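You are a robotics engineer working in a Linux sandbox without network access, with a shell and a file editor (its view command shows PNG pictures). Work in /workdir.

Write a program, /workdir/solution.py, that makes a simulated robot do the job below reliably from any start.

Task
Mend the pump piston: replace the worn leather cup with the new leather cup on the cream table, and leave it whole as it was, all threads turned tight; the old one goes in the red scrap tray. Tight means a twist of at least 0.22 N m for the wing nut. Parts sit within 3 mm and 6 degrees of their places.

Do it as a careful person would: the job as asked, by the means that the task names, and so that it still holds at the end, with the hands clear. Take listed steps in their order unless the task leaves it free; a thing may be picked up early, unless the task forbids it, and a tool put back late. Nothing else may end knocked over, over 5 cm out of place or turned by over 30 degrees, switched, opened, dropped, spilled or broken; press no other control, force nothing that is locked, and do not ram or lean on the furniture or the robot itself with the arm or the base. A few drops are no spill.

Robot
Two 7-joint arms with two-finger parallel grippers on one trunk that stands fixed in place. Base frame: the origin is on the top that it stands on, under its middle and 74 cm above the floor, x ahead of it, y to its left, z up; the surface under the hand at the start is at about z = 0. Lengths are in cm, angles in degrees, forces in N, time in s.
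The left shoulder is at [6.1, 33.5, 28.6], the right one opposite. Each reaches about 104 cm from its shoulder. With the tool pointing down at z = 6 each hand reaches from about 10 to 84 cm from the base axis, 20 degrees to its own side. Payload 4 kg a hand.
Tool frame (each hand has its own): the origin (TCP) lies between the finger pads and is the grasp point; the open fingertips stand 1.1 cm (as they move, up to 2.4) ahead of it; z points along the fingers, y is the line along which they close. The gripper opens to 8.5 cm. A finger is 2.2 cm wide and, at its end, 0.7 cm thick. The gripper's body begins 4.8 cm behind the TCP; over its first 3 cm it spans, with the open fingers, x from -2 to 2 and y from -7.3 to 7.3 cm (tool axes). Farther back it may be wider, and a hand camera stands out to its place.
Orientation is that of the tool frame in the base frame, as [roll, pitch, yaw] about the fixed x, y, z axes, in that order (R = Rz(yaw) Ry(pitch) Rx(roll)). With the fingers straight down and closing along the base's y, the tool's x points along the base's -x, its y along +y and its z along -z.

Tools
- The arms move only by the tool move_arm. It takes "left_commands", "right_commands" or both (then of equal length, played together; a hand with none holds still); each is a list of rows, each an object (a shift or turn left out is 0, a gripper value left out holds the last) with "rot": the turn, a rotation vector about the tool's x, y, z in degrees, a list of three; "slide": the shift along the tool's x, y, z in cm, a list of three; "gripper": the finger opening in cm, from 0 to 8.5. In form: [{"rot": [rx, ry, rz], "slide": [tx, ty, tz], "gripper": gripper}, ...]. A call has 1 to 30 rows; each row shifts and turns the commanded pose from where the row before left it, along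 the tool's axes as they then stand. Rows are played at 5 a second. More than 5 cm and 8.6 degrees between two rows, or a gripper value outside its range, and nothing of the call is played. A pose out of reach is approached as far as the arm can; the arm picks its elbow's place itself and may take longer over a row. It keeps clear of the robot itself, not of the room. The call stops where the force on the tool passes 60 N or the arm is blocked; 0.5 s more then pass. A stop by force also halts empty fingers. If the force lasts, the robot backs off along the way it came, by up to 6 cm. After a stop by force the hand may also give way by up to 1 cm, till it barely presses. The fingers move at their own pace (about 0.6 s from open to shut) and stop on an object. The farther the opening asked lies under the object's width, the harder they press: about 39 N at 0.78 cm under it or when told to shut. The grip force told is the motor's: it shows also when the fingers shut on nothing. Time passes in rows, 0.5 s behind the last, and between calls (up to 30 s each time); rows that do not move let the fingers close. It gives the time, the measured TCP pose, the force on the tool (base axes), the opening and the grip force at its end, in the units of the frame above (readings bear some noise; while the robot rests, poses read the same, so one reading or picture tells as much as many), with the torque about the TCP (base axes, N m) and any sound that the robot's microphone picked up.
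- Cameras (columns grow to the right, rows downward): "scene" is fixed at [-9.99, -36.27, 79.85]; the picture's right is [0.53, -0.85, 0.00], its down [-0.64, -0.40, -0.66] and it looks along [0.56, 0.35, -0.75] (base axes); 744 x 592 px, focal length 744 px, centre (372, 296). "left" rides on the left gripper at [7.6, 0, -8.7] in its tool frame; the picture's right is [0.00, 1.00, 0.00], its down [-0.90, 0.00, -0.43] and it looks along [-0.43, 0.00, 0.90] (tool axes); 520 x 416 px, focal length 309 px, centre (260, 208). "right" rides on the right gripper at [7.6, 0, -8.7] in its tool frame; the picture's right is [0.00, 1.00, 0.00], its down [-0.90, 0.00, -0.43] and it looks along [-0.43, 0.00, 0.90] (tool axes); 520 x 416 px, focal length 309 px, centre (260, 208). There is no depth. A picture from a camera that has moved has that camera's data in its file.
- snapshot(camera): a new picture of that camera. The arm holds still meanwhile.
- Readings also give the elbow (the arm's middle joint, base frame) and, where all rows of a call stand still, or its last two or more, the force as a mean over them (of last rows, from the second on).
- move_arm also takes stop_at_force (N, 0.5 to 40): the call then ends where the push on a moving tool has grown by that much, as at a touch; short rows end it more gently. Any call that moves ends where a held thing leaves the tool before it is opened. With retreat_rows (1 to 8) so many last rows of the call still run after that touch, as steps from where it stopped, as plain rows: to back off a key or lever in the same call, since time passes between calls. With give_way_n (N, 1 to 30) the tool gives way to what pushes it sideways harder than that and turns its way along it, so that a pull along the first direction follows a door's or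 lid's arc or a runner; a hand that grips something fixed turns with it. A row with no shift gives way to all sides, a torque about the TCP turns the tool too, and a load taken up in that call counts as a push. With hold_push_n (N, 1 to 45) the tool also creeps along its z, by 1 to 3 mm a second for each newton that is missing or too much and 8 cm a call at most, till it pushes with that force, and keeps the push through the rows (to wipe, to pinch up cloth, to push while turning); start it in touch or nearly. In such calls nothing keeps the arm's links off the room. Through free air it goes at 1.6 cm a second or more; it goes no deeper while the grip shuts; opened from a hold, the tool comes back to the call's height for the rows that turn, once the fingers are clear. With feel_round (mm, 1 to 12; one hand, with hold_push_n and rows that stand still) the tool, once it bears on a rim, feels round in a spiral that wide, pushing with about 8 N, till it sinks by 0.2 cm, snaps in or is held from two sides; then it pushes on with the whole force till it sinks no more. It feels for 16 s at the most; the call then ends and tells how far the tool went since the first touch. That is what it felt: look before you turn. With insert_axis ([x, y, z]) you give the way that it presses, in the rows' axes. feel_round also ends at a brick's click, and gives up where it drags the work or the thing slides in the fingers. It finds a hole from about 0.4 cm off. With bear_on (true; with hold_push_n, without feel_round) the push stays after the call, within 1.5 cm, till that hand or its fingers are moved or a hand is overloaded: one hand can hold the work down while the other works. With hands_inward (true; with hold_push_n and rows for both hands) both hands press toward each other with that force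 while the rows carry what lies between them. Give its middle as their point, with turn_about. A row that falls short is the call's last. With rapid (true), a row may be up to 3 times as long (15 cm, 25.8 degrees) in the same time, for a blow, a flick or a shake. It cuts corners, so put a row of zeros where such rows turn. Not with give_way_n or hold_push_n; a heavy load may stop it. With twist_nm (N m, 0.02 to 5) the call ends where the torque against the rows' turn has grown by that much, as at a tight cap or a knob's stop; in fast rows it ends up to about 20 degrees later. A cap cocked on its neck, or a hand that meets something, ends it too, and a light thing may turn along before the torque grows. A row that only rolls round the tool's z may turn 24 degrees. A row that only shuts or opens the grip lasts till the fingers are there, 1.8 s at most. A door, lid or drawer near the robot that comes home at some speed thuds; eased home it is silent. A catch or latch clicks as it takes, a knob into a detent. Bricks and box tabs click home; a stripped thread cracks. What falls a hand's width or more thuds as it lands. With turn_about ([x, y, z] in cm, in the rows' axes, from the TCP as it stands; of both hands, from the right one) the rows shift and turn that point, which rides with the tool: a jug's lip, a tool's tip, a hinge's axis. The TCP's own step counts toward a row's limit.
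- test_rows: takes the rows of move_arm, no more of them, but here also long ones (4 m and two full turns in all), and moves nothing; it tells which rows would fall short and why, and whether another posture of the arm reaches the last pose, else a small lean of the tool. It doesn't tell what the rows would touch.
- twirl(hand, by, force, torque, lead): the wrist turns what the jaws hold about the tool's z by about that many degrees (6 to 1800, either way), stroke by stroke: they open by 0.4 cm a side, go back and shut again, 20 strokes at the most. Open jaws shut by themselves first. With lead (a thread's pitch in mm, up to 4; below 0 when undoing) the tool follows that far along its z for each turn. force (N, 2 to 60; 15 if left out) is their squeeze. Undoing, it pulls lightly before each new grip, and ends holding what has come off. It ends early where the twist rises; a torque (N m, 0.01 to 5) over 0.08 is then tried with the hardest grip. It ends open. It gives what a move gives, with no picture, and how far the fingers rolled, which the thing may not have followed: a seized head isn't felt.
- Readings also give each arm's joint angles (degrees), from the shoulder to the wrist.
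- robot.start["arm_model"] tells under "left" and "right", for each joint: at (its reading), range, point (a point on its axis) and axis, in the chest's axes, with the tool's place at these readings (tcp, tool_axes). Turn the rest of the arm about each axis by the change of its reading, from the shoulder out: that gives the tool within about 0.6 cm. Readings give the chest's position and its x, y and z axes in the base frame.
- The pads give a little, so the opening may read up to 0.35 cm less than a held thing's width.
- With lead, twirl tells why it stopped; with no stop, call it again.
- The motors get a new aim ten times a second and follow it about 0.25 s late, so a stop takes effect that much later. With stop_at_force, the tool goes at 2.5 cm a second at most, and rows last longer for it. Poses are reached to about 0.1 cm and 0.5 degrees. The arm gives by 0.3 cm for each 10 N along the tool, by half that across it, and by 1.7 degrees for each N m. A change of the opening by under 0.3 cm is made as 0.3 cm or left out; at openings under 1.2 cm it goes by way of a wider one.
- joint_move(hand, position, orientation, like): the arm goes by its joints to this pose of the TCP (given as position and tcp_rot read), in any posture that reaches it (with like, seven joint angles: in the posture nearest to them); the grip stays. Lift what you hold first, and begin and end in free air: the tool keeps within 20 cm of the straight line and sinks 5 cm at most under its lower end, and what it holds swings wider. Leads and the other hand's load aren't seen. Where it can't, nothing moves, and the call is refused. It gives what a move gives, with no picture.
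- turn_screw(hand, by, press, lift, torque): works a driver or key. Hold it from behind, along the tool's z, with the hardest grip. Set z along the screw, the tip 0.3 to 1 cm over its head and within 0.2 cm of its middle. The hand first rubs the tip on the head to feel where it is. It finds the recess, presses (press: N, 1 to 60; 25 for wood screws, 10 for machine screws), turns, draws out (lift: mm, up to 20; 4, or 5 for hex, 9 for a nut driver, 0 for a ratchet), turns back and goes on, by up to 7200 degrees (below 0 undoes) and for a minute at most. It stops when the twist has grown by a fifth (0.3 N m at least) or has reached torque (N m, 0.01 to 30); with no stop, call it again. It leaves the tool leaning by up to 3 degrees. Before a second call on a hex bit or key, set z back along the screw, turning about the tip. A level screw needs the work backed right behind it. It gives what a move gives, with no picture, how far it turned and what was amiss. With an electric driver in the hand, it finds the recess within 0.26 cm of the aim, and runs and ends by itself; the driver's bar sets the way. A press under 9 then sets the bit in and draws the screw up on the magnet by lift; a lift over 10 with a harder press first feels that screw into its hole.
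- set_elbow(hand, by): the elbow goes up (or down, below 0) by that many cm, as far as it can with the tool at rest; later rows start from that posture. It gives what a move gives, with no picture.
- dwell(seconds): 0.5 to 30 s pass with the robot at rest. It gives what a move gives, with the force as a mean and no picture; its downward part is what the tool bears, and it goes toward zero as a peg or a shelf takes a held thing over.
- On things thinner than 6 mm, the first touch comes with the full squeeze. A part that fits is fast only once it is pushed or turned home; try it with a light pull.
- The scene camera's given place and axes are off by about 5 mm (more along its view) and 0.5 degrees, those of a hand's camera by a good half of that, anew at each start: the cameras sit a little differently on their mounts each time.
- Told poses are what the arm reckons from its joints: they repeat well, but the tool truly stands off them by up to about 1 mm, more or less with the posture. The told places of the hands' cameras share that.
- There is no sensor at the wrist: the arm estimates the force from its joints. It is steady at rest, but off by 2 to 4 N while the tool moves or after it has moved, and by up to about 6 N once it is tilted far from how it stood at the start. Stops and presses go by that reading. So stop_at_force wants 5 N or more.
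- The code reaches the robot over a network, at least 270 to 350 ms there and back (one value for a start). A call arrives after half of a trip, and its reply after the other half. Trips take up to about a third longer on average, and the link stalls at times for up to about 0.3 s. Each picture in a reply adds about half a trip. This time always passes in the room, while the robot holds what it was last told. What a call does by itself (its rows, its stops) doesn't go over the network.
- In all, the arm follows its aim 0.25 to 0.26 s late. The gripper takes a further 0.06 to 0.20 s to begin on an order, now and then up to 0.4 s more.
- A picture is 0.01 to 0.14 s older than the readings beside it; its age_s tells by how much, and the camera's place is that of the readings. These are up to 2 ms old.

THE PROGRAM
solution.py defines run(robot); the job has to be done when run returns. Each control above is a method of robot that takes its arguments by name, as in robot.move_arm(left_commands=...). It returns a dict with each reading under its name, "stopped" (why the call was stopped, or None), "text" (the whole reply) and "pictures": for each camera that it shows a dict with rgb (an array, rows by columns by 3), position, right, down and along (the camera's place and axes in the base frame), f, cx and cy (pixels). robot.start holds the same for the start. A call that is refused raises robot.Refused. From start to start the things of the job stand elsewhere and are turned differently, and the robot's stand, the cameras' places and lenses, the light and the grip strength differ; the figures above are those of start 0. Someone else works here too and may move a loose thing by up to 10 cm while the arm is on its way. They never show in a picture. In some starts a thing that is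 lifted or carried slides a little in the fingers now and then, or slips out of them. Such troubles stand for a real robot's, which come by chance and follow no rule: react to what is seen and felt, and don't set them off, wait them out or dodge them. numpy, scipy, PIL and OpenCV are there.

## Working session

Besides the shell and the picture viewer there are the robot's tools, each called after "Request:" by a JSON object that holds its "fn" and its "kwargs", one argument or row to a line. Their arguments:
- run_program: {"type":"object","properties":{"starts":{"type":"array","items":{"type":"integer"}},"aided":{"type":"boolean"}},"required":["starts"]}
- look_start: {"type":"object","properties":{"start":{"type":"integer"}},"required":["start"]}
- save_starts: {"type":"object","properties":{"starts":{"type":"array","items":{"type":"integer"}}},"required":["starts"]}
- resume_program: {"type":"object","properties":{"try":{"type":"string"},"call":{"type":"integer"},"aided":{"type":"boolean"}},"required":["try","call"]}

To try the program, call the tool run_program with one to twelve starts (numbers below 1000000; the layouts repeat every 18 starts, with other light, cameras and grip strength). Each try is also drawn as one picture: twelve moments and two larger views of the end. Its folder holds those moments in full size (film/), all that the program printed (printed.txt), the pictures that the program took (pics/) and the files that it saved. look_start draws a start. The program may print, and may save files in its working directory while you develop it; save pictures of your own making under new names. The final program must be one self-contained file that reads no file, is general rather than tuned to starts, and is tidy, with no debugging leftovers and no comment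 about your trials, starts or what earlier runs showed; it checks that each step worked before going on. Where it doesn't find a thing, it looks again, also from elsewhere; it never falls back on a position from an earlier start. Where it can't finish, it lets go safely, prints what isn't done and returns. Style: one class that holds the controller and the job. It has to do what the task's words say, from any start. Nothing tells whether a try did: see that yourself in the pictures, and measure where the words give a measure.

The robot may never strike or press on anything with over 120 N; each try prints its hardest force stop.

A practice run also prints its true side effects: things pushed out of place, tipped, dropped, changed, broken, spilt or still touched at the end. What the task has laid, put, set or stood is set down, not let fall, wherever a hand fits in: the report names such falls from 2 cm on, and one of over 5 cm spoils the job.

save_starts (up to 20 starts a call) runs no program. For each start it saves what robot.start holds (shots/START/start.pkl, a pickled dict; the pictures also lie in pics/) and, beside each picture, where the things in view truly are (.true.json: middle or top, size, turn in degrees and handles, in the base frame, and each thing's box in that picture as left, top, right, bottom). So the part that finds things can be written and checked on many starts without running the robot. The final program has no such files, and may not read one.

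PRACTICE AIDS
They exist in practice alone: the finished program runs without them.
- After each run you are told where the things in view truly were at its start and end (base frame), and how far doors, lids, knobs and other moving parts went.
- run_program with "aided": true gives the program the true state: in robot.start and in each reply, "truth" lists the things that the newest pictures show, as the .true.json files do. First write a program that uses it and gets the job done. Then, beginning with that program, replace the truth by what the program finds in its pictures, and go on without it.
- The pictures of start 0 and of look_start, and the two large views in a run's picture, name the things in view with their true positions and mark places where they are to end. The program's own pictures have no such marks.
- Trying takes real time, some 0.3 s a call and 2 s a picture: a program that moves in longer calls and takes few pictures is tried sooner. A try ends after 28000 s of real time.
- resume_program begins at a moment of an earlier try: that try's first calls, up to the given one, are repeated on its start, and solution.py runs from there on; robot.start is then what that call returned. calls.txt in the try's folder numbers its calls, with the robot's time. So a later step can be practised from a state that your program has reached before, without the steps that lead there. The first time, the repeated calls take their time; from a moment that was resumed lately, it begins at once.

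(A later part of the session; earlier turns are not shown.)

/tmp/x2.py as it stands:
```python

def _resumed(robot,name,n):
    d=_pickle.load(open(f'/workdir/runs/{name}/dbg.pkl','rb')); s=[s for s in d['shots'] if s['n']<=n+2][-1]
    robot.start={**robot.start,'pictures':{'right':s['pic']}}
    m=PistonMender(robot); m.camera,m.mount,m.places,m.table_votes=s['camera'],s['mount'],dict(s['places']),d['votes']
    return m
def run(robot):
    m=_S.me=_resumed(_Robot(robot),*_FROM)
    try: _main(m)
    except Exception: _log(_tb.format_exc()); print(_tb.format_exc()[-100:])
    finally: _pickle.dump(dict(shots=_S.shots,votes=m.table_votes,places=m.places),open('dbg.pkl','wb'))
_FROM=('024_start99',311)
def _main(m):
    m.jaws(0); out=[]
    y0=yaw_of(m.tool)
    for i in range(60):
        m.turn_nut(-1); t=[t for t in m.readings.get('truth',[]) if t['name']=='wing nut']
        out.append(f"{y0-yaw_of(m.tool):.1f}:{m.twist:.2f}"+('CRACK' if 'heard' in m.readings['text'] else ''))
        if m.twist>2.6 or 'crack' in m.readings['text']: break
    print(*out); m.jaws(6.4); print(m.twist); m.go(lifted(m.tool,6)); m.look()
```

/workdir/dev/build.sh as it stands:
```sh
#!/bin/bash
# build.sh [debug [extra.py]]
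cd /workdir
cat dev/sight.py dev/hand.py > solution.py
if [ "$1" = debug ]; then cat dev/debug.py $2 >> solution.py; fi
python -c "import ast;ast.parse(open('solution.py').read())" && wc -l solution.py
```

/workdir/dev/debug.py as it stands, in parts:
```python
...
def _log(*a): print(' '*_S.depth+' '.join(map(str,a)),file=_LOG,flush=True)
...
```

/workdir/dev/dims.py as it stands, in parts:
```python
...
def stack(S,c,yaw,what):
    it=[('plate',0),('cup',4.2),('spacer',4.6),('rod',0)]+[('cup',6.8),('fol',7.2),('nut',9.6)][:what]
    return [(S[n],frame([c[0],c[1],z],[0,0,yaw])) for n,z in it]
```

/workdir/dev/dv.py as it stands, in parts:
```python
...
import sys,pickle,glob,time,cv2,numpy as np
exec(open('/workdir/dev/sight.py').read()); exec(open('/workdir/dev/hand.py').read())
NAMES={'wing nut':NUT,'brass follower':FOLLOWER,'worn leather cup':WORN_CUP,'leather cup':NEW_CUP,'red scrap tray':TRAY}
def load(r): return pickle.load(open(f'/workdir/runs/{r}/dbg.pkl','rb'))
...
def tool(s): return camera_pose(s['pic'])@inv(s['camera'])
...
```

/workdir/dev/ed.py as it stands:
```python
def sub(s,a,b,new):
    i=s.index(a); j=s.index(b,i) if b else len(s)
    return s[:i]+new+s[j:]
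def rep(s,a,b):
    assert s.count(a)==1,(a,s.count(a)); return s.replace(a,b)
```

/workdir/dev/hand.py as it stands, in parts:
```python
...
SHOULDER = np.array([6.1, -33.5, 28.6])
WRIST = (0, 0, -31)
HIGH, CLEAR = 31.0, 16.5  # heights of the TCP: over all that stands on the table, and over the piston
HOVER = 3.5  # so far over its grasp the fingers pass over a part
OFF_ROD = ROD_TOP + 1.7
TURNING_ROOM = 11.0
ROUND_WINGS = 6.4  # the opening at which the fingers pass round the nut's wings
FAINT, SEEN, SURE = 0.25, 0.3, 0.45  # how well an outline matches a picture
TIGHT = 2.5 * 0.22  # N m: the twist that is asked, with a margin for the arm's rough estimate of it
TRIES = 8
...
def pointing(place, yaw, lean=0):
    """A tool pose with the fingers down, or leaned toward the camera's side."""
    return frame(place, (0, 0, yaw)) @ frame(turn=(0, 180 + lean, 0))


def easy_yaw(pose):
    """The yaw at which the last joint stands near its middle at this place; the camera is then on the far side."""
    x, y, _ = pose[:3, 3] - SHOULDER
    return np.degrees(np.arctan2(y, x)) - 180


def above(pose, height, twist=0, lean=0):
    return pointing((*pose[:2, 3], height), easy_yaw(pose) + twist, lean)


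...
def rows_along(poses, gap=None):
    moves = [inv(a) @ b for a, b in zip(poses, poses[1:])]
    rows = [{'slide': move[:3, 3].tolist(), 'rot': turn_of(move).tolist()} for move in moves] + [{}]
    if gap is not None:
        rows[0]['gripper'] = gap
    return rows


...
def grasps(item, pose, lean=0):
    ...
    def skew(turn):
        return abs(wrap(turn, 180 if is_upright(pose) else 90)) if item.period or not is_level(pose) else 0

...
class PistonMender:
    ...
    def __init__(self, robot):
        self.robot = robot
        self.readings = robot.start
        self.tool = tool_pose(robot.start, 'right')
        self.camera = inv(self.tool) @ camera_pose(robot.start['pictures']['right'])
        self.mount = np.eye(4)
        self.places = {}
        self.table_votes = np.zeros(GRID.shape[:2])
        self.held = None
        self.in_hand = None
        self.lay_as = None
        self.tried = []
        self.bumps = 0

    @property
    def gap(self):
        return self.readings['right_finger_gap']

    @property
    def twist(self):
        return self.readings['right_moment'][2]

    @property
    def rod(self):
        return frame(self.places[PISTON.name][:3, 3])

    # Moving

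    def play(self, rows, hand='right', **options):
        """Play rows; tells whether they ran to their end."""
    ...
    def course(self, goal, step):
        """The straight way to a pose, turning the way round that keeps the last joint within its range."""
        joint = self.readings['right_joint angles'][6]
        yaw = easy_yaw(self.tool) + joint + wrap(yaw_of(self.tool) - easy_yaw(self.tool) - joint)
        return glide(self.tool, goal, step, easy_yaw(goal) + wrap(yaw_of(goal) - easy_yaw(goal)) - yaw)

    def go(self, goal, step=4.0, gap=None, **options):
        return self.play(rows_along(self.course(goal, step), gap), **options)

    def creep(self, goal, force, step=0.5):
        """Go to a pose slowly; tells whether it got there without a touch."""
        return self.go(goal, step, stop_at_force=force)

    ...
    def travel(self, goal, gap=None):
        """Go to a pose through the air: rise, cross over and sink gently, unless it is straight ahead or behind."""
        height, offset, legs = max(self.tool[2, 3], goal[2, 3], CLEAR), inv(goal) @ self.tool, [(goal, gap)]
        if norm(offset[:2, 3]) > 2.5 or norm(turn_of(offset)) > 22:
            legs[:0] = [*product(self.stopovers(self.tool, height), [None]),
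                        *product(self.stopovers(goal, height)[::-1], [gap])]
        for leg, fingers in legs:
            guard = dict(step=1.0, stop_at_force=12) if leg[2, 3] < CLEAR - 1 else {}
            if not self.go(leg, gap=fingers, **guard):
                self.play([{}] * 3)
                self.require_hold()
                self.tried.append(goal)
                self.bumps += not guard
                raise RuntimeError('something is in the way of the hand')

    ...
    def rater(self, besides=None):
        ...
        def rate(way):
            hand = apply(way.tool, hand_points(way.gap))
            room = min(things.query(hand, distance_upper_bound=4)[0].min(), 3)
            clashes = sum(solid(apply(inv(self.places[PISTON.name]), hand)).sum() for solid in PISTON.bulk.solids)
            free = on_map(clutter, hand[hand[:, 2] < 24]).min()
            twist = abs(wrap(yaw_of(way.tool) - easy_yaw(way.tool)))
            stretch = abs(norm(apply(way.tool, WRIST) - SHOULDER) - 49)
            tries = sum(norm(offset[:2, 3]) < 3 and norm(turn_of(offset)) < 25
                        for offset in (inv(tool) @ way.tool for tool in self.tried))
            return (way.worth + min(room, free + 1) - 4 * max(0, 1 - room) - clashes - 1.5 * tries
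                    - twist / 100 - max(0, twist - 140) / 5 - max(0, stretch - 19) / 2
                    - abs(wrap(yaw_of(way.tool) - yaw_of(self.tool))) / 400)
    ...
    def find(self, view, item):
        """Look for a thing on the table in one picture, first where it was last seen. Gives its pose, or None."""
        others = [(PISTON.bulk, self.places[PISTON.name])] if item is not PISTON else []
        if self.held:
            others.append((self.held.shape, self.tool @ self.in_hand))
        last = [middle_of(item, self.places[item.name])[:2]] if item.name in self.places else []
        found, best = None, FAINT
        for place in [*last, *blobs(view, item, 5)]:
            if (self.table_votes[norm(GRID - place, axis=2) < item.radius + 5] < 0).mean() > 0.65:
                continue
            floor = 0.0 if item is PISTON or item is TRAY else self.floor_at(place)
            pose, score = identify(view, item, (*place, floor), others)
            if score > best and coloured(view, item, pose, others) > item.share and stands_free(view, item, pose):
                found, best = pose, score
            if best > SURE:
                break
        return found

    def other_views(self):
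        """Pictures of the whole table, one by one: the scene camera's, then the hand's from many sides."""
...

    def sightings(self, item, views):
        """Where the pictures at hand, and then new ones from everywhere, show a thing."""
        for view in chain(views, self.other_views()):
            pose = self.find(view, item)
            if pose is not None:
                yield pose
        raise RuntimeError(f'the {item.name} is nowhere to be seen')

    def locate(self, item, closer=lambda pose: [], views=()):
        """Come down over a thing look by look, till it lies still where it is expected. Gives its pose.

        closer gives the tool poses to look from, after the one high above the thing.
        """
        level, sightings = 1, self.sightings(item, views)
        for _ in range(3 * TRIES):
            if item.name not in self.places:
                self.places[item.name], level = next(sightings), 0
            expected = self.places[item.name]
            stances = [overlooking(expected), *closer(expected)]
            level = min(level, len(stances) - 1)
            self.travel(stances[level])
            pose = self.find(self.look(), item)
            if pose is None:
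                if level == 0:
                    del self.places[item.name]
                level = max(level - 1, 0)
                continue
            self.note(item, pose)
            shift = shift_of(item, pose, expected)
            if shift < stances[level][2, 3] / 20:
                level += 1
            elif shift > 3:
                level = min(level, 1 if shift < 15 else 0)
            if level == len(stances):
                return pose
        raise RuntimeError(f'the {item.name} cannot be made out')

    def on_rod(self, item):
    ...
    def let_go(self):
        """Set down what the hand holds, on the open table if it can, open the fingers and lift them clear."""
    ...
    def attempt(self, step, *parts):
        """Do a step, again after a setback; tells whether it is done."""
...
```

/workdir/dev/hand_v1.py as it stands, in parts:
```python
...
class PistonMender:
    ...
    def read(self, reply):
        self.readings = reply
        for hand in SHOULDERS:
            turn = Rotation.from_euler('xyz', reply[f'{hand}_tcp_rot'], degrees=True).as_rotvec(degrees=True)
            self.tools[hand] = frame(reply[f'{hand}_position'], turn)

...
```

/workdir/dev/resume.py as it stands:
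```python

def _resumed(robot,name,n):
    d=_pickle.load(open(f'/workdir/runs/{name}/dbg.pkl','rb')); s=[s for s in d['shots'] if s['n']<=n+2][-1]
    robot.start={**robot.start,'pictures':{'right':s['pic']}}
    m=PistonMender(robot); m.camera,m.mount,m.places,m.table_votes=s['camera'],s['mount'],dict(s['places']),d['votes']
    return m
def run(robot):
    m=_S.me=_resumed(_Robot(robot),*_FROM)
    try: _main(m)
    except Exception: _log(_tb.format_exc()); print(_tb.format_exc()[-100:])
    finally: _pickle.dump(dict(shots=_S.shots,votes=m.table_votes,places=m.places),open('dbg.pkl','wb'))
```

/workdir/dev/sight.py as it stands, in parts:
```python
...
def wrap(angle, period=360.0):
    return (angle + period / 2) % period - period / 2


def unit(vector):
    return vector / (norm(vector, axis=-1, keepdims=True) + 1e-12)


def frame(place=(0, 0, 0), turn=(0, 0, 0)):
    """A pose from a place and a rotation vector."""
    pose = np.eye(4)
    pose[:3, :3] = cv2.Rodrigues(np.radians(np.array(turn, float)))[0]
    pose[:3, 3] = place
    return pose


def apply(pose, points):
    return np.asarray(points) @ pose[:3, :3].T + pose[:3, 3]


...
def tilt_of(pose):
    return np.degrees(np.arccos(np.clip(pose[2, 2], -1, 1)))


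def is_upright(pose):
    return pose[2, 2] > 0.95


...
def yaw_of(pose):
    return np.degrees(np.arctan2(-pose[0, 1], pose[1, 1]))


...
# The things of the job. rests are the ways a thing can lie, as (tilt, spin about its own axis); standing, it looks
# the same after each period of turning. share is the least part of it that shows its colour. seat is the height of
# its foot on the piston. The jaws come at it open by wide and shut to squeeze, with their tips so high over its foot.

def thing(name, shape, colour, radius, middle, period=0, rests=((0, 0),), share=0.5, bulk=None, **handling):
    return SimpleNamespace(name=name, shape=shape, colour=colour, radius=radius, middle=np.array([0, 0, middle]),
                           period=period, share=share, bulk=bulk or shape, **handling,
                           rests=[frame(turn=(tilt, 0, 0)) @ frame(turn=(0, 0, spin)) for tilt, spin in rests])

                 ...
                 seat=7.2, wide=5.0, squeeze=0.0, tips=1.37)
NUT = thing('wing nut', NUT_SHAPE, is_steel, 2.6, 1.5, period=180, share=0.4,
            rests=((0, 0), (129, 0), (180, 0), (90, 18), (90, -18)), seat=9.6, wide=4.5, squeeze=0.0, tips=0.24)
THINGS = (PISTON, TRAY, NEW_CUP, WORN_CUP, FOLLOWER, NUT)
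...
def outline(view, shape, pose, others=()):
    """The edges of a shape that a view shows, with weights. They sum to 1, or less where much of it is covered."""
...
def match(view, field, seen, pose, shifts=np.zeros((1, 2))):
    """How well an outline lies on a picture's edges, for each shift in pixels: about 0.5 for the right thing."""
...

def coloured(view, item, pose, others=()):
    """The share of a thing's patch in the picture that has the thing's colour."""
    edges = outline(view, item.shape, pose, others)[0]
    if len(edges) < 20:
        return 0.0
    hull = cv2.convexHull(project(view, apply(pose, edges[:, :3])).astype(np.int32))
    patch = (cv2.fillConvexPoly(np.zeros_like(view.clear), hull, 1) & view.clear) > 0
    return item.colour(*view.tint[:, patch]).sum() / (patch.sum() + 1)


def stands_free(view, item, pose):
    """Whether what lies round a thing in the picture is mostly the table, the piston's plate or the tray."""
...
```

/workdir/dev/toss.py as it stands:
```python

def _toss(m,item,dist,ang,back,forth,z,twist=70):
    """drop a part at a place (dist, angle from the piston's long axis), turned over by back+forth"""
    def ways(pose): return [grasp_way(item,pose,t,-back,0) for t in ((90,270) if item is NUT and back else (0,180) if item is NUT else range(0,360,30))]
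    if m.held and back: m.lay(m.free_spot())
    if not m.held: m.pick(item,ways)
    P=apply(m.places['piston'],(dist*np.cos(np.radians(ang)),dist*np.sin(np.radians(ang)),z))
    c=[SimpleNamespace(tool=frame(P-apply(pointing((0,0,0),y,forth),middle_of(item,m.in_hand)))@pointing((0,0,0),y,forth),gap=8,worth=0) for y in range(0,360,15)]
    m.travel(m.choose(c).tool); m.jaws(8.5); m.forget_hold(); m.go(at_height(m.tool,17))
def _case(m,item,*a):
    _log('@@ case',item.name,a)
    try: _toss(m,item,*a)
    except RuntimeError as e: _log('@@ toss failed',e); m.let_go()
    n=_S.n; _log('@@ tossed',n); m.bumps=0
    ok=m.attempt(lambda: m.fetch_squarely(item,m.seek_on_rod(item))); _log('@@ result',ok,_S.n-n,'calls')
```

```bash
cd /workdir && cp dev/sight.py dev/sight_v4.py && cp dev/hand.py dev/hand_v4.py && cat > /tmp/e1.py <<'EOF'
exec(open('/workdir/dev/ed.py').read())
s=open('/workdir/dev/sight.py').read()
s=rep(s,'''# the same after each period of turning. share is the least part of it that shows its colour. seat is the height of
# its foot on the piston. The jaws come at it open by wide and shut to squeeze, with their tips so high over its foot.

def thing(name, shape, colour, radius, middle, period=0, rests=((0, 0),), share=0.5, bulk=None, **handling):
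    return SimpleNamespace(name=name, shape=shape, colour=colour, radius=radius, middle=np.array([0, 0, middle]),
                           period=period, share=share, bulk=bulk or shape, **handling,
''','''# the same after each period of turning. share is the least part of it that shows its colour; where shadows have that
# colour too, sharp is the least sharpness of its outline. seat is the height of its foot on the piston. The jaws come
# at it open by wide and shut to squeeze, with their tips so high over its foot.

def thing(name, shape, colour, radius, middle, period=0, rests=((0, 0),), share=0.5, sharp=0, bulk=None, **handling):
    return SimpleNamespace(name=name, shape=shape, colour=colour, radius=radius, middle=np.array([0, 0, middle]),
                           period=period, share=share, sharp=sharp, bulk=bulk or shape, **handling,
''')
s=rep(s,"period=180, share=0.4,\n","period=180, share=0.4, sharp=0.19,\n")
s=rep(s,'''def coloured(view''','''def sharpness(view, item, pose, others=()):
    """By how much the match falls when a thing's outline is shifted by a few pixels."""
    angles = np.radians(range(0, 360, 45))
    shifts = np.vstack([(0, 0), 4 * np.stack([np.cos(angles), np.sin(angles)], 1)])
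    scores = match(view, 'fine', outline(view, item.shape, pose, others), pose, shifts)
    return scores[0] - scores[1:].mean()


def coloured(view''')
open('/workdir/dev/sight.py','w').write(s)

s=open('/workdir/dev/hand.py').read()
s=rep(s,"abs(wrap(turn, 180 if is_upright(pose) else 90)) if","abs(wrap(turn, 180)) if")
s=rep(s,'''            if score > best and coloured(view, item, pose, others) > item.share and stands_free(view, item, pose):
''','''            if (score > best and coloured(view, item, pose, others) > item.share and stands_free(view, item, pose)
                    and sharpness(view, item, pose, others) > item.sharp * self.strictness):
''')
s=rep(s,"        self.tried = []\n","        self.tried = []\n        self.strictness = 1.0\n")
s=sub(s,"    def sightings(self","    def locate(self","")
s=rep(s,'''        level, sightings = 1, self.sightings(item, views)
        for _ in range(3 * TRIES):
            if item.name not in self.places:
                self.places[item.name], level = next(sightings), 0
''','''        level, sightings = 1, (self.find(view, item) for view in chain(views, self.other_views()))
        for _ in range(3 * TRIES):
            if item.name not in self.places:
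                pose = next((pose for pose in sightings if pose is not None), None)
                if pose is None:
                    break
                self.places[item.name], level = pose, 0
''')
s=rep(s,'''        raise RuntimeError(f'the {item.name} cannot be made out')
''','''        self.strictness *= 0.7  # it may lean on something, so that its outline matches less well
        raise RuntimeError(f'the {item.name} cannot be found')
''')
s=rep(s,'''TURNING_ROOM = 11.0
''','''TURNING_ROOM = 11.0
ELBOW_ROOM = 24.0  # so far the elbow may stand out beside the shoulder, where a wall may be
''')
s=rep(s,'''    @property
    def rod(self):''','''    @property
    def elbow_out(self):
        return SHOULDER[1] - self.readings['right_elbow'][1]

    @property
    def rod(self):''')
s=rep(s,'''    def creep(self''','''    def sweep(self, goal, step=4.0, gap=None, **options):
        """Go to a pose, in short stretches where the elbow may swing far out, and raise it when it does."""
        limit = max(ELBOW_ROOM, self.elbow_out + 1)
        for _ in range(30):
            poses = self.course(goal, step)
            wary = self.elbow_out > ELBOW_ROOM - 10 or min(tilt_of(self.tool), tilt_of(goal)) < 160
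            stretch = poses[:1 + round(10 / step)] if wary else poses
            if not self.play(rows_along(stretch, gap), **options):
                return False
            if self.elbow_out > ELBOW_ROOM - 7:
                self.readings = self.robot.set_elbow(hand='right', by=12)
            if self.elbow_out > limit or len(stretch) == len(poses):
                break
        return self.elbow_out <= limit

    def creep(self''')
s=rep(s,"            if not self.go(leg, gap=fingers, **guard):","            if not self.sweep(leg, gap=fingers, **guard):")
open('/workdir/dev/hand.py','w').write(s)
EOF
python /tmp/e1.py && cat dev/resume.py dev/toss.py > /tmp/x2.py && cat >> /tmp/x2.py <<'EOF'
_FROM=('016_start2',156)
def _main(m):
    m.let_go()
    for p,y,l in (((35,-22,16.5),95,42),((38.5,-22,16.5),83,39),((40.5,-6.9,16.5),-76,68),((53,-34,16.5),-164,14),((31,-26,31),-163,15),((45,-30,16.5),90,60),((45,-30,16.5),-90,-42),((30,-10,16.5),-90,68)):
        _log('@@ case',p,y,l)
        try: m.travel(pointing(p,y,l))
        except RuntimeError as e: _log('@@',e)
        _log('@@ there'); m.travel(above(m.rod,17))
EOF
dev/build.sh debug /tmp/x2.py
```

```text
1290 solution.py
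```

Request:
{"fn": "resume_program", "kwargs": {
  "try": "016_start2",
  "call": 156,
  "aided": true
}}

```text
start 2: the program ran to its end; ended at 499 s after 89 calls; force stops 0; side effects: none; picture: runs/028_start2/film.png
truly, at the start (base frame, cm): leather cup middle [40.0, -6.5, 5.0], turned 0.0 degrees; piston spacer middle [40.0, -6.5, 5.7], turned 0.0 degrees; leather cup middle [47.1, 1.5, 0.8], turned 131.0 degrees; brass follower middle [40.0, -6.5, 8.4], turned 0.0 degrees; wing nut middle [40.0, -6.5, 10.6], turned 0.0 degrees; worn leather cup middle [40.0, -6.5, 7.6], turned 0.0 degrees; pump scrap top [67.0, -1.5, 0.4], turned 0.0 degrees; leaflet middle [51.5, 21.4, 13.3], turned -10.0 degrees
truly, at the end (base frame, cm): leather cup middle [40.0, -6.5, 5.0], turned 0.0 degrees; piston spacer middle [40.0, -6.5, 5.7], turned 0.0 degrees; leather cup middle [47.1, 1.5, 0.8], turned 131.0 degrees; brass follower middle [28.0, 5.0, 1.2], turned -16.0 degrees; wing nut middle [48.1, -19.0, 1.1], turned 15.0 degrees; worn leather cup middle [66.7, -1.2, 1.2], turned 30.0 degrees; pump scrap top [67.0, -1.5, 0.4], turned 0.0 degrees; leaflet middle [51.5, 21.4, 13.3], turned -10.0 degrees; red scrap tray middle [67.0, -1.5, 1.2], turned 0.0 degrees
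```

```bash
cd /workdir && grep -E '^ *(#|@@)' runs/028_start2/log.txt | sed -e 's/^ *//' -e 's/ F \[.*j7/ j7/' -e 's/, /,/g' -e 's/right hand out of reach,approached as far as the arm can/OOR/' | cut -c1-150 | awk '{ if ($1 ~ /^#/) {$3=""}; print }'
```

```text
#1 r1  [59.07,-5.36,30.92] y-152 l15 j7 -16.4 el [30,-31,63]
#2 r2  [59.07,-5.36,30.91] y-152 l15 j7 -16.4 el [30,-31,64] stop_at_force=15
@@ case (35,-22,16.5) 95 42
#3 r17  [35.05,-22.05,30.97] y95 l0 j7 -105.5 el [7,-34,71]
#4 r3  [35.0,-22.0,30.98] y95 l14 j7 -123.1 el [10,-33,70]
#5 r3  [35.05,-22.03,30.94] y95 l28 j7 -138.1 el [15,-30,70]
#6 r3  [34.96,-22.03,30.93] y95 l42 j7 -148.3 el [19,-26,68]
#7 r3  [34.99,-22.07,23.65] y95 l42 j7 -155.5 el [23,-24,66]
#8 r3  [34.95,-21.97,16.54] y95 l42 j7 -163.5 el [26,-21,63]
@@ there
#9 r2  [35.92,-19.14,17.0] y95 l42 j7 -162.5 el [27,-20,62]
#10 r3  [35.96,-19.18,17.06] y95 l25 j7 -153.2 el [24,-26,66]
#11 r3  [35.82,-19.18,17.03] y95 l13 j7 -141.7 el [21,-31,68]
#12 r3  [35.97,-19.14,17.03] y95 l0 j7 -124.1 el [18,-35,69]
#13 r16  [39.99,-6.44,16.92] y-142 l0 j7 -37.5 el [34,-34,60]
@@ case (38.5,-22,16.5) 83 39
#14 r18  [38.76,-19.19,16.91] y83 l0 j7 -134.3 el [20,-34,68]
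#15 r3  [38.77,-19.23,16.95] y83 l16 j7 -150.0 el [24,-29,67]
#16 r3  [38.79,-19.14,16.93] y83 l31 j7 -159.0 el [28,-24,63]
#17 r2  [38.72,-19.19,16.89] y83 l39 j7 -161.6 el [29,-20,61]
#18 r2  [38.5,-22.03,16.55] y83 l39 j7 -160.7 el [29,-22,62]
@@ there
#19 r2  [38.81,-19.22,16.94] y83 l39 j7 -161.0 el [29,-20,62]
#20 r3  [38.78,-19.25,17.02] y83 l23 j7 -155.2 el [26,-27,65]
#21 r3  [38.86,-19.1,16.97] y83 l8 j7 -143.1 el [22,-32,67]
#22 r2  [38.71,-19.28,16.97] y83 l0 j7 -133.8 el [20,-34,68]
#23 r18  [40.02,-6.47,16.98] y-142 l0 j7 -37.1 el [33,-34,61]
@@ case (40.5,-6.9,16.5) -76 68
#24 r9  [40.5,-6.97,17.02] y-76 l0 j7 18.6 el [38,-37,55]
#25 r3  [40.57,-6.87,16.86] y-76 l15 j7 23.7 el [38,-45,52]
#26 r3  [40.45,-6.91,16.72] y-76 l30 j7 29.5 el [39,-53,46]
#27 set_elbow  [40.48,-6.92,16.74] y-76 l30 j7 59.5 el [32,-47,58] hand=right by=12
#28 r3  [40.58,-6.93,16.69] y-76 l46 j7 69.0 el [34,-55,51]
#29 set_elbow  [40.48,-6.86,16.69] y-76 l45 j7 121.1 el [30,-41,62] hand=right by=12
#30 r3  [40.47,-6.88,16.56] y-76 l60 j7 134.2 el [34,-48,56]
#31 r2  [40.52,-6.88,16.51] y-76 l68 j7 140.1 el [36,-51,52]
#32 set_elbow  [40.51,-6.88,16.51] y-76 l68 j7 155.7 el [36,-40,57] hand=right by=12 ['OOR: row 1']
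@@ there
#33 r3  [40.52,-6.87,16.59] y-76 l53 j7 143.6 el [31,-35,62]
#34 r3  [40.52,-6.89,16.74] y-76 l38 j7 126.9 el [26,-31,65]
#35 r3  [40.45,-6.83,16.83] y-76 l23 j7 105.8 el [22,-27,67]
#36 r3  [40.52,-6.93,16.96] y-76 l7 j7 84.5 el [19,-22,67]
#37 r2  [40.53,-6.83,16.97] y-76 l0 j7 75.0 el [19,-20,66]
#38 r9  [40.06,-6.53,16.92] y-141 l0 j7 17.4 el [16,-17,66]
@@ case (53,-34,16.5) -164 14
#39 r6  [45.85,-19.03,17.04] y-164 l14 j7 18.4 el [16,-22,68]
#40 r6  [53.03,-34.0,16.46] y-164 l14 j7 48.4 el [23,-27,67]
@@ there
#41 r2  [53.01,-33.96,17.06] y-164 l14 j7 47.6 el [23,-27,67]
#42 r6  [45.87,-18.95,17.0] y-164 l14 j7 18.1 el [15,-22,68]
#43 r6  [40.01,-6.46,16.95] y-141 l0 j7 17.7 el [16,-16,66]
@@ case (31,-26,31) -163 15
#44 r5  [39.97,-6.45,31.07] y-141 l0 j7 12.0 el [13,-21,68]
#45 r7  [31.08,-26.05,30.99] y-163 l15 j7 -21.5 el [-1,-47,68]
@@ there
#46 r7  [39.98,-6.43,30.94] y-141 l0 j7 12.8 el [13,-21,68]
#47 r5  [39.98,-6.49,17.04] y-142 l0 j7 18.5 el [16,-16,66]
@@ case (45,-30,16.5) 90 60
#48 r17  [42.75,-19.36,17.06] y90 l0 j7 -70.9 el [16,-11,63]
#49 r3  [42.71,-19.3,17.1] y90 l15 j7 -82.4 el [14,-5,59]
#50 r3  [42.76,-19.33,17.06] y90 l30 j7 -90.4 el [13,0,53]
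#51 r3  [42.69,-19.25,17.04] y90 l45 j7 -96.4 el [12,5,47]
#52 r3  [42.77,-19.28,17.0] y90 l60 j7 -100.1 el [12,7,39]
#53 r3  [44.17,-26.53,17.06] y90 l60 j7 -96.1 el [14,6,41]
#54 r2  [45.03,-29.98,17.02] y90 l60 j7 -93.8 el [16,6,41]
#55 r2  [45.05,-29.98,16.5] y90 l60 j7 -94.5 el [16,6,41]
@@ there
#56 r3  [43.42,-22.82,16.77] y90 l60 j7 -98.8 el [13,7,40]
#57 r2  [42.83,-19.36,16.99] y90 l60 j7 -100.2 el [12,7,39]
#58 r3  [42.79,-19.32,17.02] y89 l45 j7 -96.4 el [12,5,46]
#59 r3  [42.77,-19.32,17.04] y90 l30 j7 -90.8 el [13,1,53]
#60 r3  [42.79,-19.31,17.03] y90 l15 j7 -82.9 el [14,-5,59]
#61 r3  [42.7,-19.29,16.93] y90 l0 j7 -72.0 el [16,-11,63]
#62 r17  [40.03,-6.51,17.1] y-141 l0 j7 19.0 el [16,-16,66]
@@ case (45,-30,16.5) -90 -42
#63 r8  [42.67,-19.34,17.06] y-90 l0 j7 80.1 el [19,-24,68]
#64 r3  [42.71,-19.3,17.06] y-90 l14 j7 65.6 el [19,-19,66]
#65 r3  [42.73,-19.28,17.13] y-90 l28 j7 56.1 el [19,-13,64]
#66 r3  [42.72,-19.28,17.15] y-90 l42 j7 50.5 el [20,-8,60]
#67 r3  [44.22,-26.51,17.11] y-90 l42 j7 54.6 el [21,-10,61]
#68 r2  [44.99,-29.98,17.05] y-90 l42 j7 56.2 el [22,-12,61]
#69 r2  [45.0,-30.0,16.5] y-90 l42 j7 56.0 el [22,-11,61]
@@ there
#70 r3  [43.55,-22.89,16.91] y-90 l42 j7 52.7 el [20,-9,60]
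#71 r2  [42.78,-19.21,16.94] y-90 l42 j7 50.6 el [20,-8,59]
#72 r3  [42.73,-19.28,17.0] y-90 l28 j7 55.9 el [19,-14,63]
#73 r3  [42.78,-19.27,16.99] y-90 l14 j7 65.0 el [19,-19,66]
#74 r3  [42.63,-19.38,16.99] y-90 l0 j7 80.5 el [19,-24,68]
#75 r8  [40.02,-6.43,17.08] y-141 l0 j7 18.1 el [16,-16,66]
@@ case (30,-10,16.5) -90 68
#76 r8  [30.05,-9.97,17.05] y-90 l0 j7 53.5 el [12,-24,69]
#77 r3  [29.98,-10.06,17.0] y-90 l15 j7 80.0 el [11,-28,70]
#78 r3  [30.02,-9.98,17.09] y-90 l30 j7 118.2 el [13,-31,70]
#79 r3  [30.02,-10.0,17.09] y-90 l46 j7 152.9 el [20,-34,68]
#80 r3  [29.99,-10.02,17.08] y-90 l60 j7 175.3 el [28,-43,63]
#81 r2  [30.03,-9.98,17.1] y-90 l68 j7 174.3 el [28,-60,52]
#82 set_elbow  [30.01,-9.97,17.1] y-90 l68 j7 174.9 el [29,-60,52] hand=right by=12 ['OOR: row 1']
#83 r3  [30.01,-9.97,17.1] y-90 l68 j7 174.9 el [29,-60,52]
@@ something is in the way of the hand
@@ there
#84 r3  [30.03,-9.93,17.11] y-90 l53 j7 155.8 el [24,-50,63]
#85 r3  [30.03,-10.01,17.1] y-90 l38 j7 128.2 el [17,-38,69]
#86 r3  [30.05,-9.97,17.1] y-90 l23 j7 88.7 el [14,-33,70]
#87 r3  [30.01,-10.0,17.04] y-90 l8 j7 56.1 el [13,-29,70]
#88 r2  [29.98,-9.98,17.18] y-90 l0 j7 43.6 el [14,-27,69]
#89 r8  [40.05,-6.43,16.94] y-142 l0 j7 4.4 el [20,-21,67]
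```

```bash
cd /workdir && cat > /tmp/t14.py <<'EOF'
exec(open('/workdir/dev/dv.py').read())
st=pickle.load(open(sorted(glob.glob('/workdir/shots/*/start.pkl'))[0],'rb')); am=st['arm_model']['right']
for j in (am['joints'] if isinstance(am,dict) and 'joints' in am else am): print(j)
print({k:v for k,v in am.items() if k!='joints'} if isinstance(am,dict) else '')
def roll(tool):
    way = apply(tool, WRIST) - SHOULDER
    slant = np.degrees(np.arccos(np.clip((way @ way + 31.4**2 - 42.1**2) / (2 * norm(way) * 31.4), -1, 1)))
    x, y, z = apply(frame(turn=slant * unit(np.cross((0, 0, 1), way))), unit(way)) @ tool[:3, :3]
    return np.degrees(np.arctan2(y, x)).round(),np.degrees(np.arccos(z)).round()
for p,y,l,j7,el in (((35,-22,16.5),95,42,-163,(26,-21,63)),((35,-22,16.5),95,42,-95,(18,-62,56)),((38.5,-22,16.5),83,39,-160,(29,-22,62)),((40.5,-6.9,16.5),-76,68,155,(36,-40,57)),((40.5,-6.9,16.5),-76,68,94,(35,-62,38)),((45,-30,16.5),90,60,-94,(16,6,41)),((45,-30,16.5),-90,-42,56,(22,-11,61)),((30,-10,17),-90,68,175,(29,-60,52)),((40,-6.5,17),-142,0,-37,(34,-34,60)),((40,-6.5,17),-142,0,18,(16,-16,66))):
    t=pointing(p,y,l); f=unit(apply(t,WRIST)-el)@t[:3,:3]
    print(p,y,l,'j7',j7,'from elbow',np.degrees(np.arctan2(f[1],f[0])).round(),'top',roll(t),'twist',wrap(y-easy_yaw(t)).round(),'wrist',apply(t,WRIST).round())
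EOF
python /tmp/t14.py
```

```text
at
range
point
axis
slides
tcp
tool_axes
{'at': [-40.8, 32.3, -78.19, 87.78, 31.73, 85.69, 141.86], 'range': [[-175.0, 175.0], [-126.0, 126.0], [-175.0, 175.0], [2.0, 145.0], [-175.0, 175.0], [-117.0, 117.0], [-175.0, 175.0]], 'point': [[6.0, -33.0, -12.83], [5.65, -33.41, 0.0], [13.74, -41.24, 17.79], [21.94, -48.14, 35.9], [38.0, -34.9, 34.64], [46.31, -28.38, 33.83], [46.3, -28.4, 17.09]], 'axis': [[0.0, 0.0, 1.0], [0.6535, 0.757, 0.0], [-0.4045, 0.3492, -0.8453], [-0.4926, 0.6956, 0.523], [-0.7857, -0.6139, 0.0765], [-0.6158, 0.7879, -0.0017], [0.0, 0.0021, 1.0]], 'slides': [False, False, False, False, False, False, False], 'tcp': [46.3, -28.43, 2.88], 'tool_axes': [[-1.0, 0.0022, 0.0], [0.0022, 1.0, -0.0021], [0.0, -0.0021, -1.0]]}
(35, -22, 16.5) 95 42 j7 -163 from elbow -163.0 top (np.float64(-153.0), np.float64(73.0)) twist -107.0 wrist [33. -1. 40.]
(35, -22, 16.5) 95 42 j7 -95 from elbow -160.0 top (np.float64(-153.0), np.float64(73.0)) twist -107.0 wrist [33. -1. 40.]
(38.5, -22, 16.5) 83 39 j7 -160 from elbow -162.0 top (np.float64(-152.0), np.float64(77.0)) twist -117.0 wrist [41. -3. 41.]
(40.5, -6.9, 16.5) -76 68 j7 155 from elbow 154.0 top (np.float64(160.0), np.float64(75.0)) twist 66.0 wrist [ 47. -35.  28.]
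(40.5, -6.9, 16.5) -76 68 j7 94 from elbow 91.0 top (np.float64(160.0), np.float64(75.0)) twist 66.0 wrist [ 47. -35.  28.]
(45, -30, 16.5) 90 60 j7 -94 from elbow -96.0 top (np.float64(-152.0), np.float64(85.0)) twist -95.0 wrist [45. -3. 32.]
(45, -30, 16.5) -90 -42 j7 56 from elbow 56.0 top (np.float64(37.0), np.float64(72.0)) twist 85.0 wrist [45. -9. 40.]
(30, -10, 17) -90 68 j7 175 from elbow 176.0 top (np.float64(-173.0), np.float64(67.0)) twist 45.0 wrist [ 30. -39.  29.]
(40, -6.5, 17) -142 0 j7 -37 from elbow -40.0 top (np.float64(-1.0), np.float64(54.0)) twist -1.0 wrist [40. -6. 48.]
(40, -6.5, 17) -142 0 j7 18 from elbow 16.0 top (np.float64(-1.0), np.float64(54.0)) twist -1.0 wrist [40. -6. 48.]
```

```bash
cd /workdir && cat > /tmp/e2.py <<'EOF'
exec(open('/workdir/dev/ed.py').read())
s=open('/workdir/dev/hand.py').read()
s=rep(s,"WRIST = (0, 0, -31)\n","UPPER_ARM, FOREARM, WRIST = 42.1, 31.4, (0, 0, -31)\n")
s=rep(s,'''def above(pose''','''def wrist_roll(tool):
    """How far the last joint stands from its middle at a tool pose, with the elbow up."""
    way = apply(tool, WRIST) - SHOULDER
    slant = np.arccos(np.clip((way @ way + FOREARM ** 2 - UPPER_ARM ** 2) / (2 * norm(way) * FOREARM), -1, 1))
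    x, y, _ = apply(frame(turn=np.degrees(slant) * unit(np.cross((0, 0, 1), way))), way) @ tool[:3, :3]
    return abs(np.degrees(np.arctan2(y, x)))


def above(pose''')
s=rep(s,"            twist = abs(wrap(yaw_of(way.tool) - easy_yaw(way.tool)))\n","            twist = max(abs(wrap(yaw_of(way.tool) - easy_yaw(way.tool))), wrist_roll(way.tool))\n")
s=rep(s,"max(0, twist - 140) / 5","max(0, twist - 130) / 5")
s=rep(s,"ELBOW_ROOM = 24.0  # so far the elbow may stand out beside the shoulder, where a wall may be","ELBOW_ROOM = 25.0  # so far the elbow may stand out beside the shoulder; a wall may be beyond")
s=sub(s,"    def sweep(self","    def creep(self",'''    def sweep(self, goal, step=4.0, gap=None, **options):
        """Go to a pose, in short stretches where the elbow may swing far out, and raise it when it does."""
        limit = max(ELBOW_ROOM, self.elbow_out + 1)
        while True:
            poses = self.course(goal, step)
            wary = self.elbow_out > ELBOW_ROOM - 11 or min(tilt_of(self.tool), tilt_of(goal)) < 160
            stretch = poses[:1 + round(9 / step)] if wary else poses
            if not self.play(rows_along(stretch, gap), **options):
                return False
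            if self.elbow_out > ELBOW_ROOM - 7:
                self.readings = self.robot.set_elbow(hand='right', by=7)
            if self.elbow_out > limit:
                self.tried.append(goal)
                raise RuntimeError('the elbow has no room')
            if len(stretch) == len(poses) or len(self.course(goal, step)) >= len(poses):
                return True

''')
open('/workdir/dev/hand.py','w').write(s)
EOF
python /tmp/e2.py; sed -n '/def sweep/,/def creep/p' dev/hand.py
```

```text
    def sweep(self, goal, step=4.0, gap=None, **options):
        """Go to a pose, in short stretches where the elbow may swing far out, and raise it when it does."""
        limit = max(ELBOW_ROOM, self.elbow_out + 1)
        while True:
            poses = self.course(goal, step)
            wary = self.elbow_out > ELBOW_ROOM - 11 or min(tilt_of(self.tool), tilt_of(goal)) < 160
            stretch = poses[:1 + round(9 / step)] if wary else poses
            if not self.play(rows_along(stretch, gap), **options):
                return False
            if self.elbow_out > ELBOW_ROOM - 7:
                self.readings = self.robot.set_elbow(hand='right', by=7)
            if self.elbow_out > limit:
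                self.tried.append(goal)
                raise RuntimeError('the elbow has no room')
            if len(stretch) == len(poses) or len(self.course(goal, step)) >= len(poses):
                return True

    def creep(self, goal, force, step=0.5):
```

```bash
cd /workdir && cat > /tmp/e3.py <<'EOF'
exec(open('/workdir/dev/ed.py').read())
s=open('/workdir/dev/hand.py').read()
s=sub(s,"    def sweep(self","    def creep(self",'''    def sweep(self, goal, step=4.0, gap=None, **options):
        """Go to a pose. Where the elbow may swing far out, go in short stretches and raise it between them."""
        if tilt_of(goal) < 160 or apply(goal, WRIST)[1] < SHOULDER[1] + 10:
            limit, count = max(ELBOW_ROOM, self.elbow_out + 1), round(9 / step)
            for _ in self.course(goal, step)[1::count]:
                if not self.play(rows_along(self.course(goal, step)[:count + 1], gap), **options):
                    return False
                if self.elbow_out > ELBOW_ROOM - 7:
                    self.readings = self.robot.set_elbow(hand='right', by=7)
                if self.elbow_out > limit:
                    self.tried.append(goal)
                    raise RuntimeError('the elbow has no room')
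        return self.go(goal, step, gap, **options)

''')
open('/workdir/dev/hand.py','w').write(s)
EOF
python /tmp/e3.py; cat dev/resume.py dev/toss.py > /tmp/x2.py && cat >> /tmp/x2.py <<'EOF'
_FROM=('027_start2021',228)
def _main(m):
    _log('@@ result',m.attempt(m.refit,NUT))
    for p,y,l in (((35,-22,16.5),95,-42),((38.5,-22,16.5),83,-39),((40.5,-6.9,16.5),-76,68),((31,-26,31),-163,15)):
        _log('@@ case',p,y,l)
        try: m.travel(pointing(p,y,l))
        except RuntimeError as e: _log('@@',e)
        _log('@@ there'); m.travel(above(m.rod,17))
EOF
dev/build.sh debug /tmp/x2.py
```

```text
1297 solution.py
```

Request:
{"fn": "resume_program", "kwargs": {
  "try": "027_start2021",
  "call": 228,
  "aided": true
}}

```text
start 2021: the program ran to its end; ended at 1066 s after 261 calls; force stops 0; side effects: none; picture: runs/029_start2021/film.png
truly, at the start (base frame, cm): leather cup middle [28.5, 5.0, 5.0], turned -90.0 degrees; piston spacer middle [28.5, 5.0, 5.7], turned -90.0 degrees; leather cup middle [36.0, 17.5, 0.8], turned -65.0 degrees; brass follower middle [28.5, 5.0, 8.4], turned -90.0 degrees; wing nut middle [28.5, 5.0, 10.6], turned -90.0 degrees; worn leather cup middle [28.5, 5.0, 7.6], turned -90.0 degrees; pump scrap top [33.5, -22.0, 0.4], turned -90.0 degrees; red scrap tray middle [33.5, -22.0, 1.2], turned -90.0 degrees; leaflet middle [58.8, 15.1, 13.3], turned -78.0 degrees
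truly, at the end (base frame, cm): leather cup middle [28.5, 5.0, 5.0], turned -90.0 degrees; piston spacer middle [28.5, 5.0, 5.7], turned -90.0 degrees; leather cup middle [28.5, 5.0, 7.6], turned -66.0 degrees; brass follower middle [28.5, 5.0, 8.4], turned -90.0 degrees; wing nut middle [28.5, 5.0, 10.6], turned -42.0 degrees; worn leather cup middle [33.9, -22.0, 1.2], turned -120.0 degrees; pump scrap top [33.5, -22.0, 0.4], turned -90.0 degrees; red scrap tray middle [33.5, -22.0, 1.2], turned -90.0 degrees; leaflet middle [58.8, 15.1, 13.3], turned -78.0 degrees
```

```bash
cd /workdir && grep -E '^ *(> (pick|lay|refit|let_go|screw_on|set_down|other)|!!|@@|= (choose|locate|find)|T wing|#[0-9]+ set_el)' runs/029_start2021/log.txt | sed -e 's/^ *//' -e 's/ F \[.*j7/ j7/' -e 's/, /,/g' | cut -c1-110 | head -100; grep -o 'el \[[^]]*\]' runs/029_start2021/log.txt | awk -F, '{print $2}' | sort -n | head -3
```

```text
> refit wing nut
> pick wing nut fn
= choose way<19.82,15.49,2.64 y-46 t180.0> g4.5 w-0.0 s0
= find -> <19.88,15.64,2.03 y-45 t180.0>
= choose way<20.32,16.08,2.33 y-135 t138.0> g6.9 w3.5 s110
= find -> <19.76,15.61,2.03 y-45 t180.0>
= choose way<20.20,16.05,2.33 y-135 t138.0> g6.9 w3.5 s110
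= find -> <19.81,15.60,2.03 y-45 t180.0>
= locate -> <19.81,15.60,2.03 y-45 t180.0>
= choose way<20.25,16.04,2.33 y-135 t138.0> g6.9 w3.5 s110
> lay [42.0,-5.0,0.0]
= choose way<43.63,-5.93,1.49 y-30 t112.4> g6.8 w0.0 s0
T wing nut [42.5,-5.2,5.3] y -120.0 t 70
> set_down <43.23,-5.70,0.97 y-120 t70.0>
T wing nut [41.0,-4.5,0.9] y -117.0 t 129
= find -> <41.74,-4.73,1.48 y63 t129.0>
> pick wing nut fn
= choose way<40.70,-4.20,2.13 y153 t180.0> g6.9 w-0.0 s0
= find -> <41.66,-4.73,1.48 y63 t129.0>
= choose way<40.62,-4.20,2.13 y153 t180.0> g6.9 w-0.0 s0
= find -> <41.64,-4.72,1.48 y63 t129.0>
= locate -> <41.64,-4.72,1.48 y63 t129.0>
= choose way<40.60,-4.19,2.13 y153 t180.0> g6.9 w-0.0 s0
= find -> <41.65,-4.76,1.48 y63 t129.0>
> lay [42.0,-5.0,0.0]
= choose way<42.01,-5.05,2.15 y93 t179.6> g6.8 w5.7 s0
T wing nut [42.1,-5.5,4.9] y -178.0 t 127
> set_down <42.06,-6.16,1.48 y3 t129.0>
T wing nut [42.2,-5.5,0.9] y -178.0 t 129
= find -> <42.17,-6.13,1.48 y2 t129.0>
> pick wing nut fn
= choose way<42.12,-4.34,2.33 y-88 t138.0> g6.9 w3.5 s99
= find -> <42.13,-6.27,1.48 y2 t129.0>
= choose way<42.06,-4.48,2.33 y-88 t138.0> g6.9 w3.5 s99
= find -> <42.15,-6.18,1.48 y3 t129.0>
= locate -> <42.15,-6.18,1.48 y3 t129.0>
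= choose way<42.06,-4.39,2.33 y-87 t138.0> g6.9 w3.5 s99
= find -> <42.13,-6.23,1.48 y2 t129.0>
> lay [42.0,-5.0,0.0]
= choose way<41.90,-3.07,2.20 y93 t123.2> g6.8 w0.0 s0
T wing nut [42.1,-4.7,5.3] y 3.0 t 30
> set_down <41.96,-4.25,0.52 y3 t30.0>
T wing nut [42.0,-4.1,1.1] y 4.0 t 0
= find -> <41.96,-4.00,0.00 y-176 t0.0>
> pick wing nut fn
= choose way<41.96,-4.00,2.64 y-176 t180.0> g4.5 w-0.0 s0
= find -> <41.93,-4.00,0.00 y4 t0.0>
= choose way<41.93,-4.00,2.64 y-176 t180.0> g4.5 w-0.0 s0
= find -> <41.96,-4.01,0.00 y4 t0.0>
= locate -> <41.96,-4.01,0.00 y4 t0.0>
= choose way<41.96,-4.01,2.64 y-176 t180.0> g4.5 w-0.0 s0
= find -> <41.96,-4.01,0.00 y5 t0.0>
T wing nut [42.0,-4.3,3.5] y 4.0 t 0
> screw_on
T wing nut [28.4,5.1,13.3] y 150.0 t 2
T wing nut [28.5,5.0,10.6] y -42.0 t 0
@@ result True
@@ case (35,-22,16.5) 95 -42
@@ there
@@ case (38.5,-22,16.5) 83 -39
@@ there
@@ case (40.5,-6.9,16.5) -76 68
@@ there
@@ case (31,-26,31) -163 15
@@ there
 -48
 -48
 -45
```

```bash
cd /workdir && dev/build.sh debug
```

```text
1263 solution.py
```

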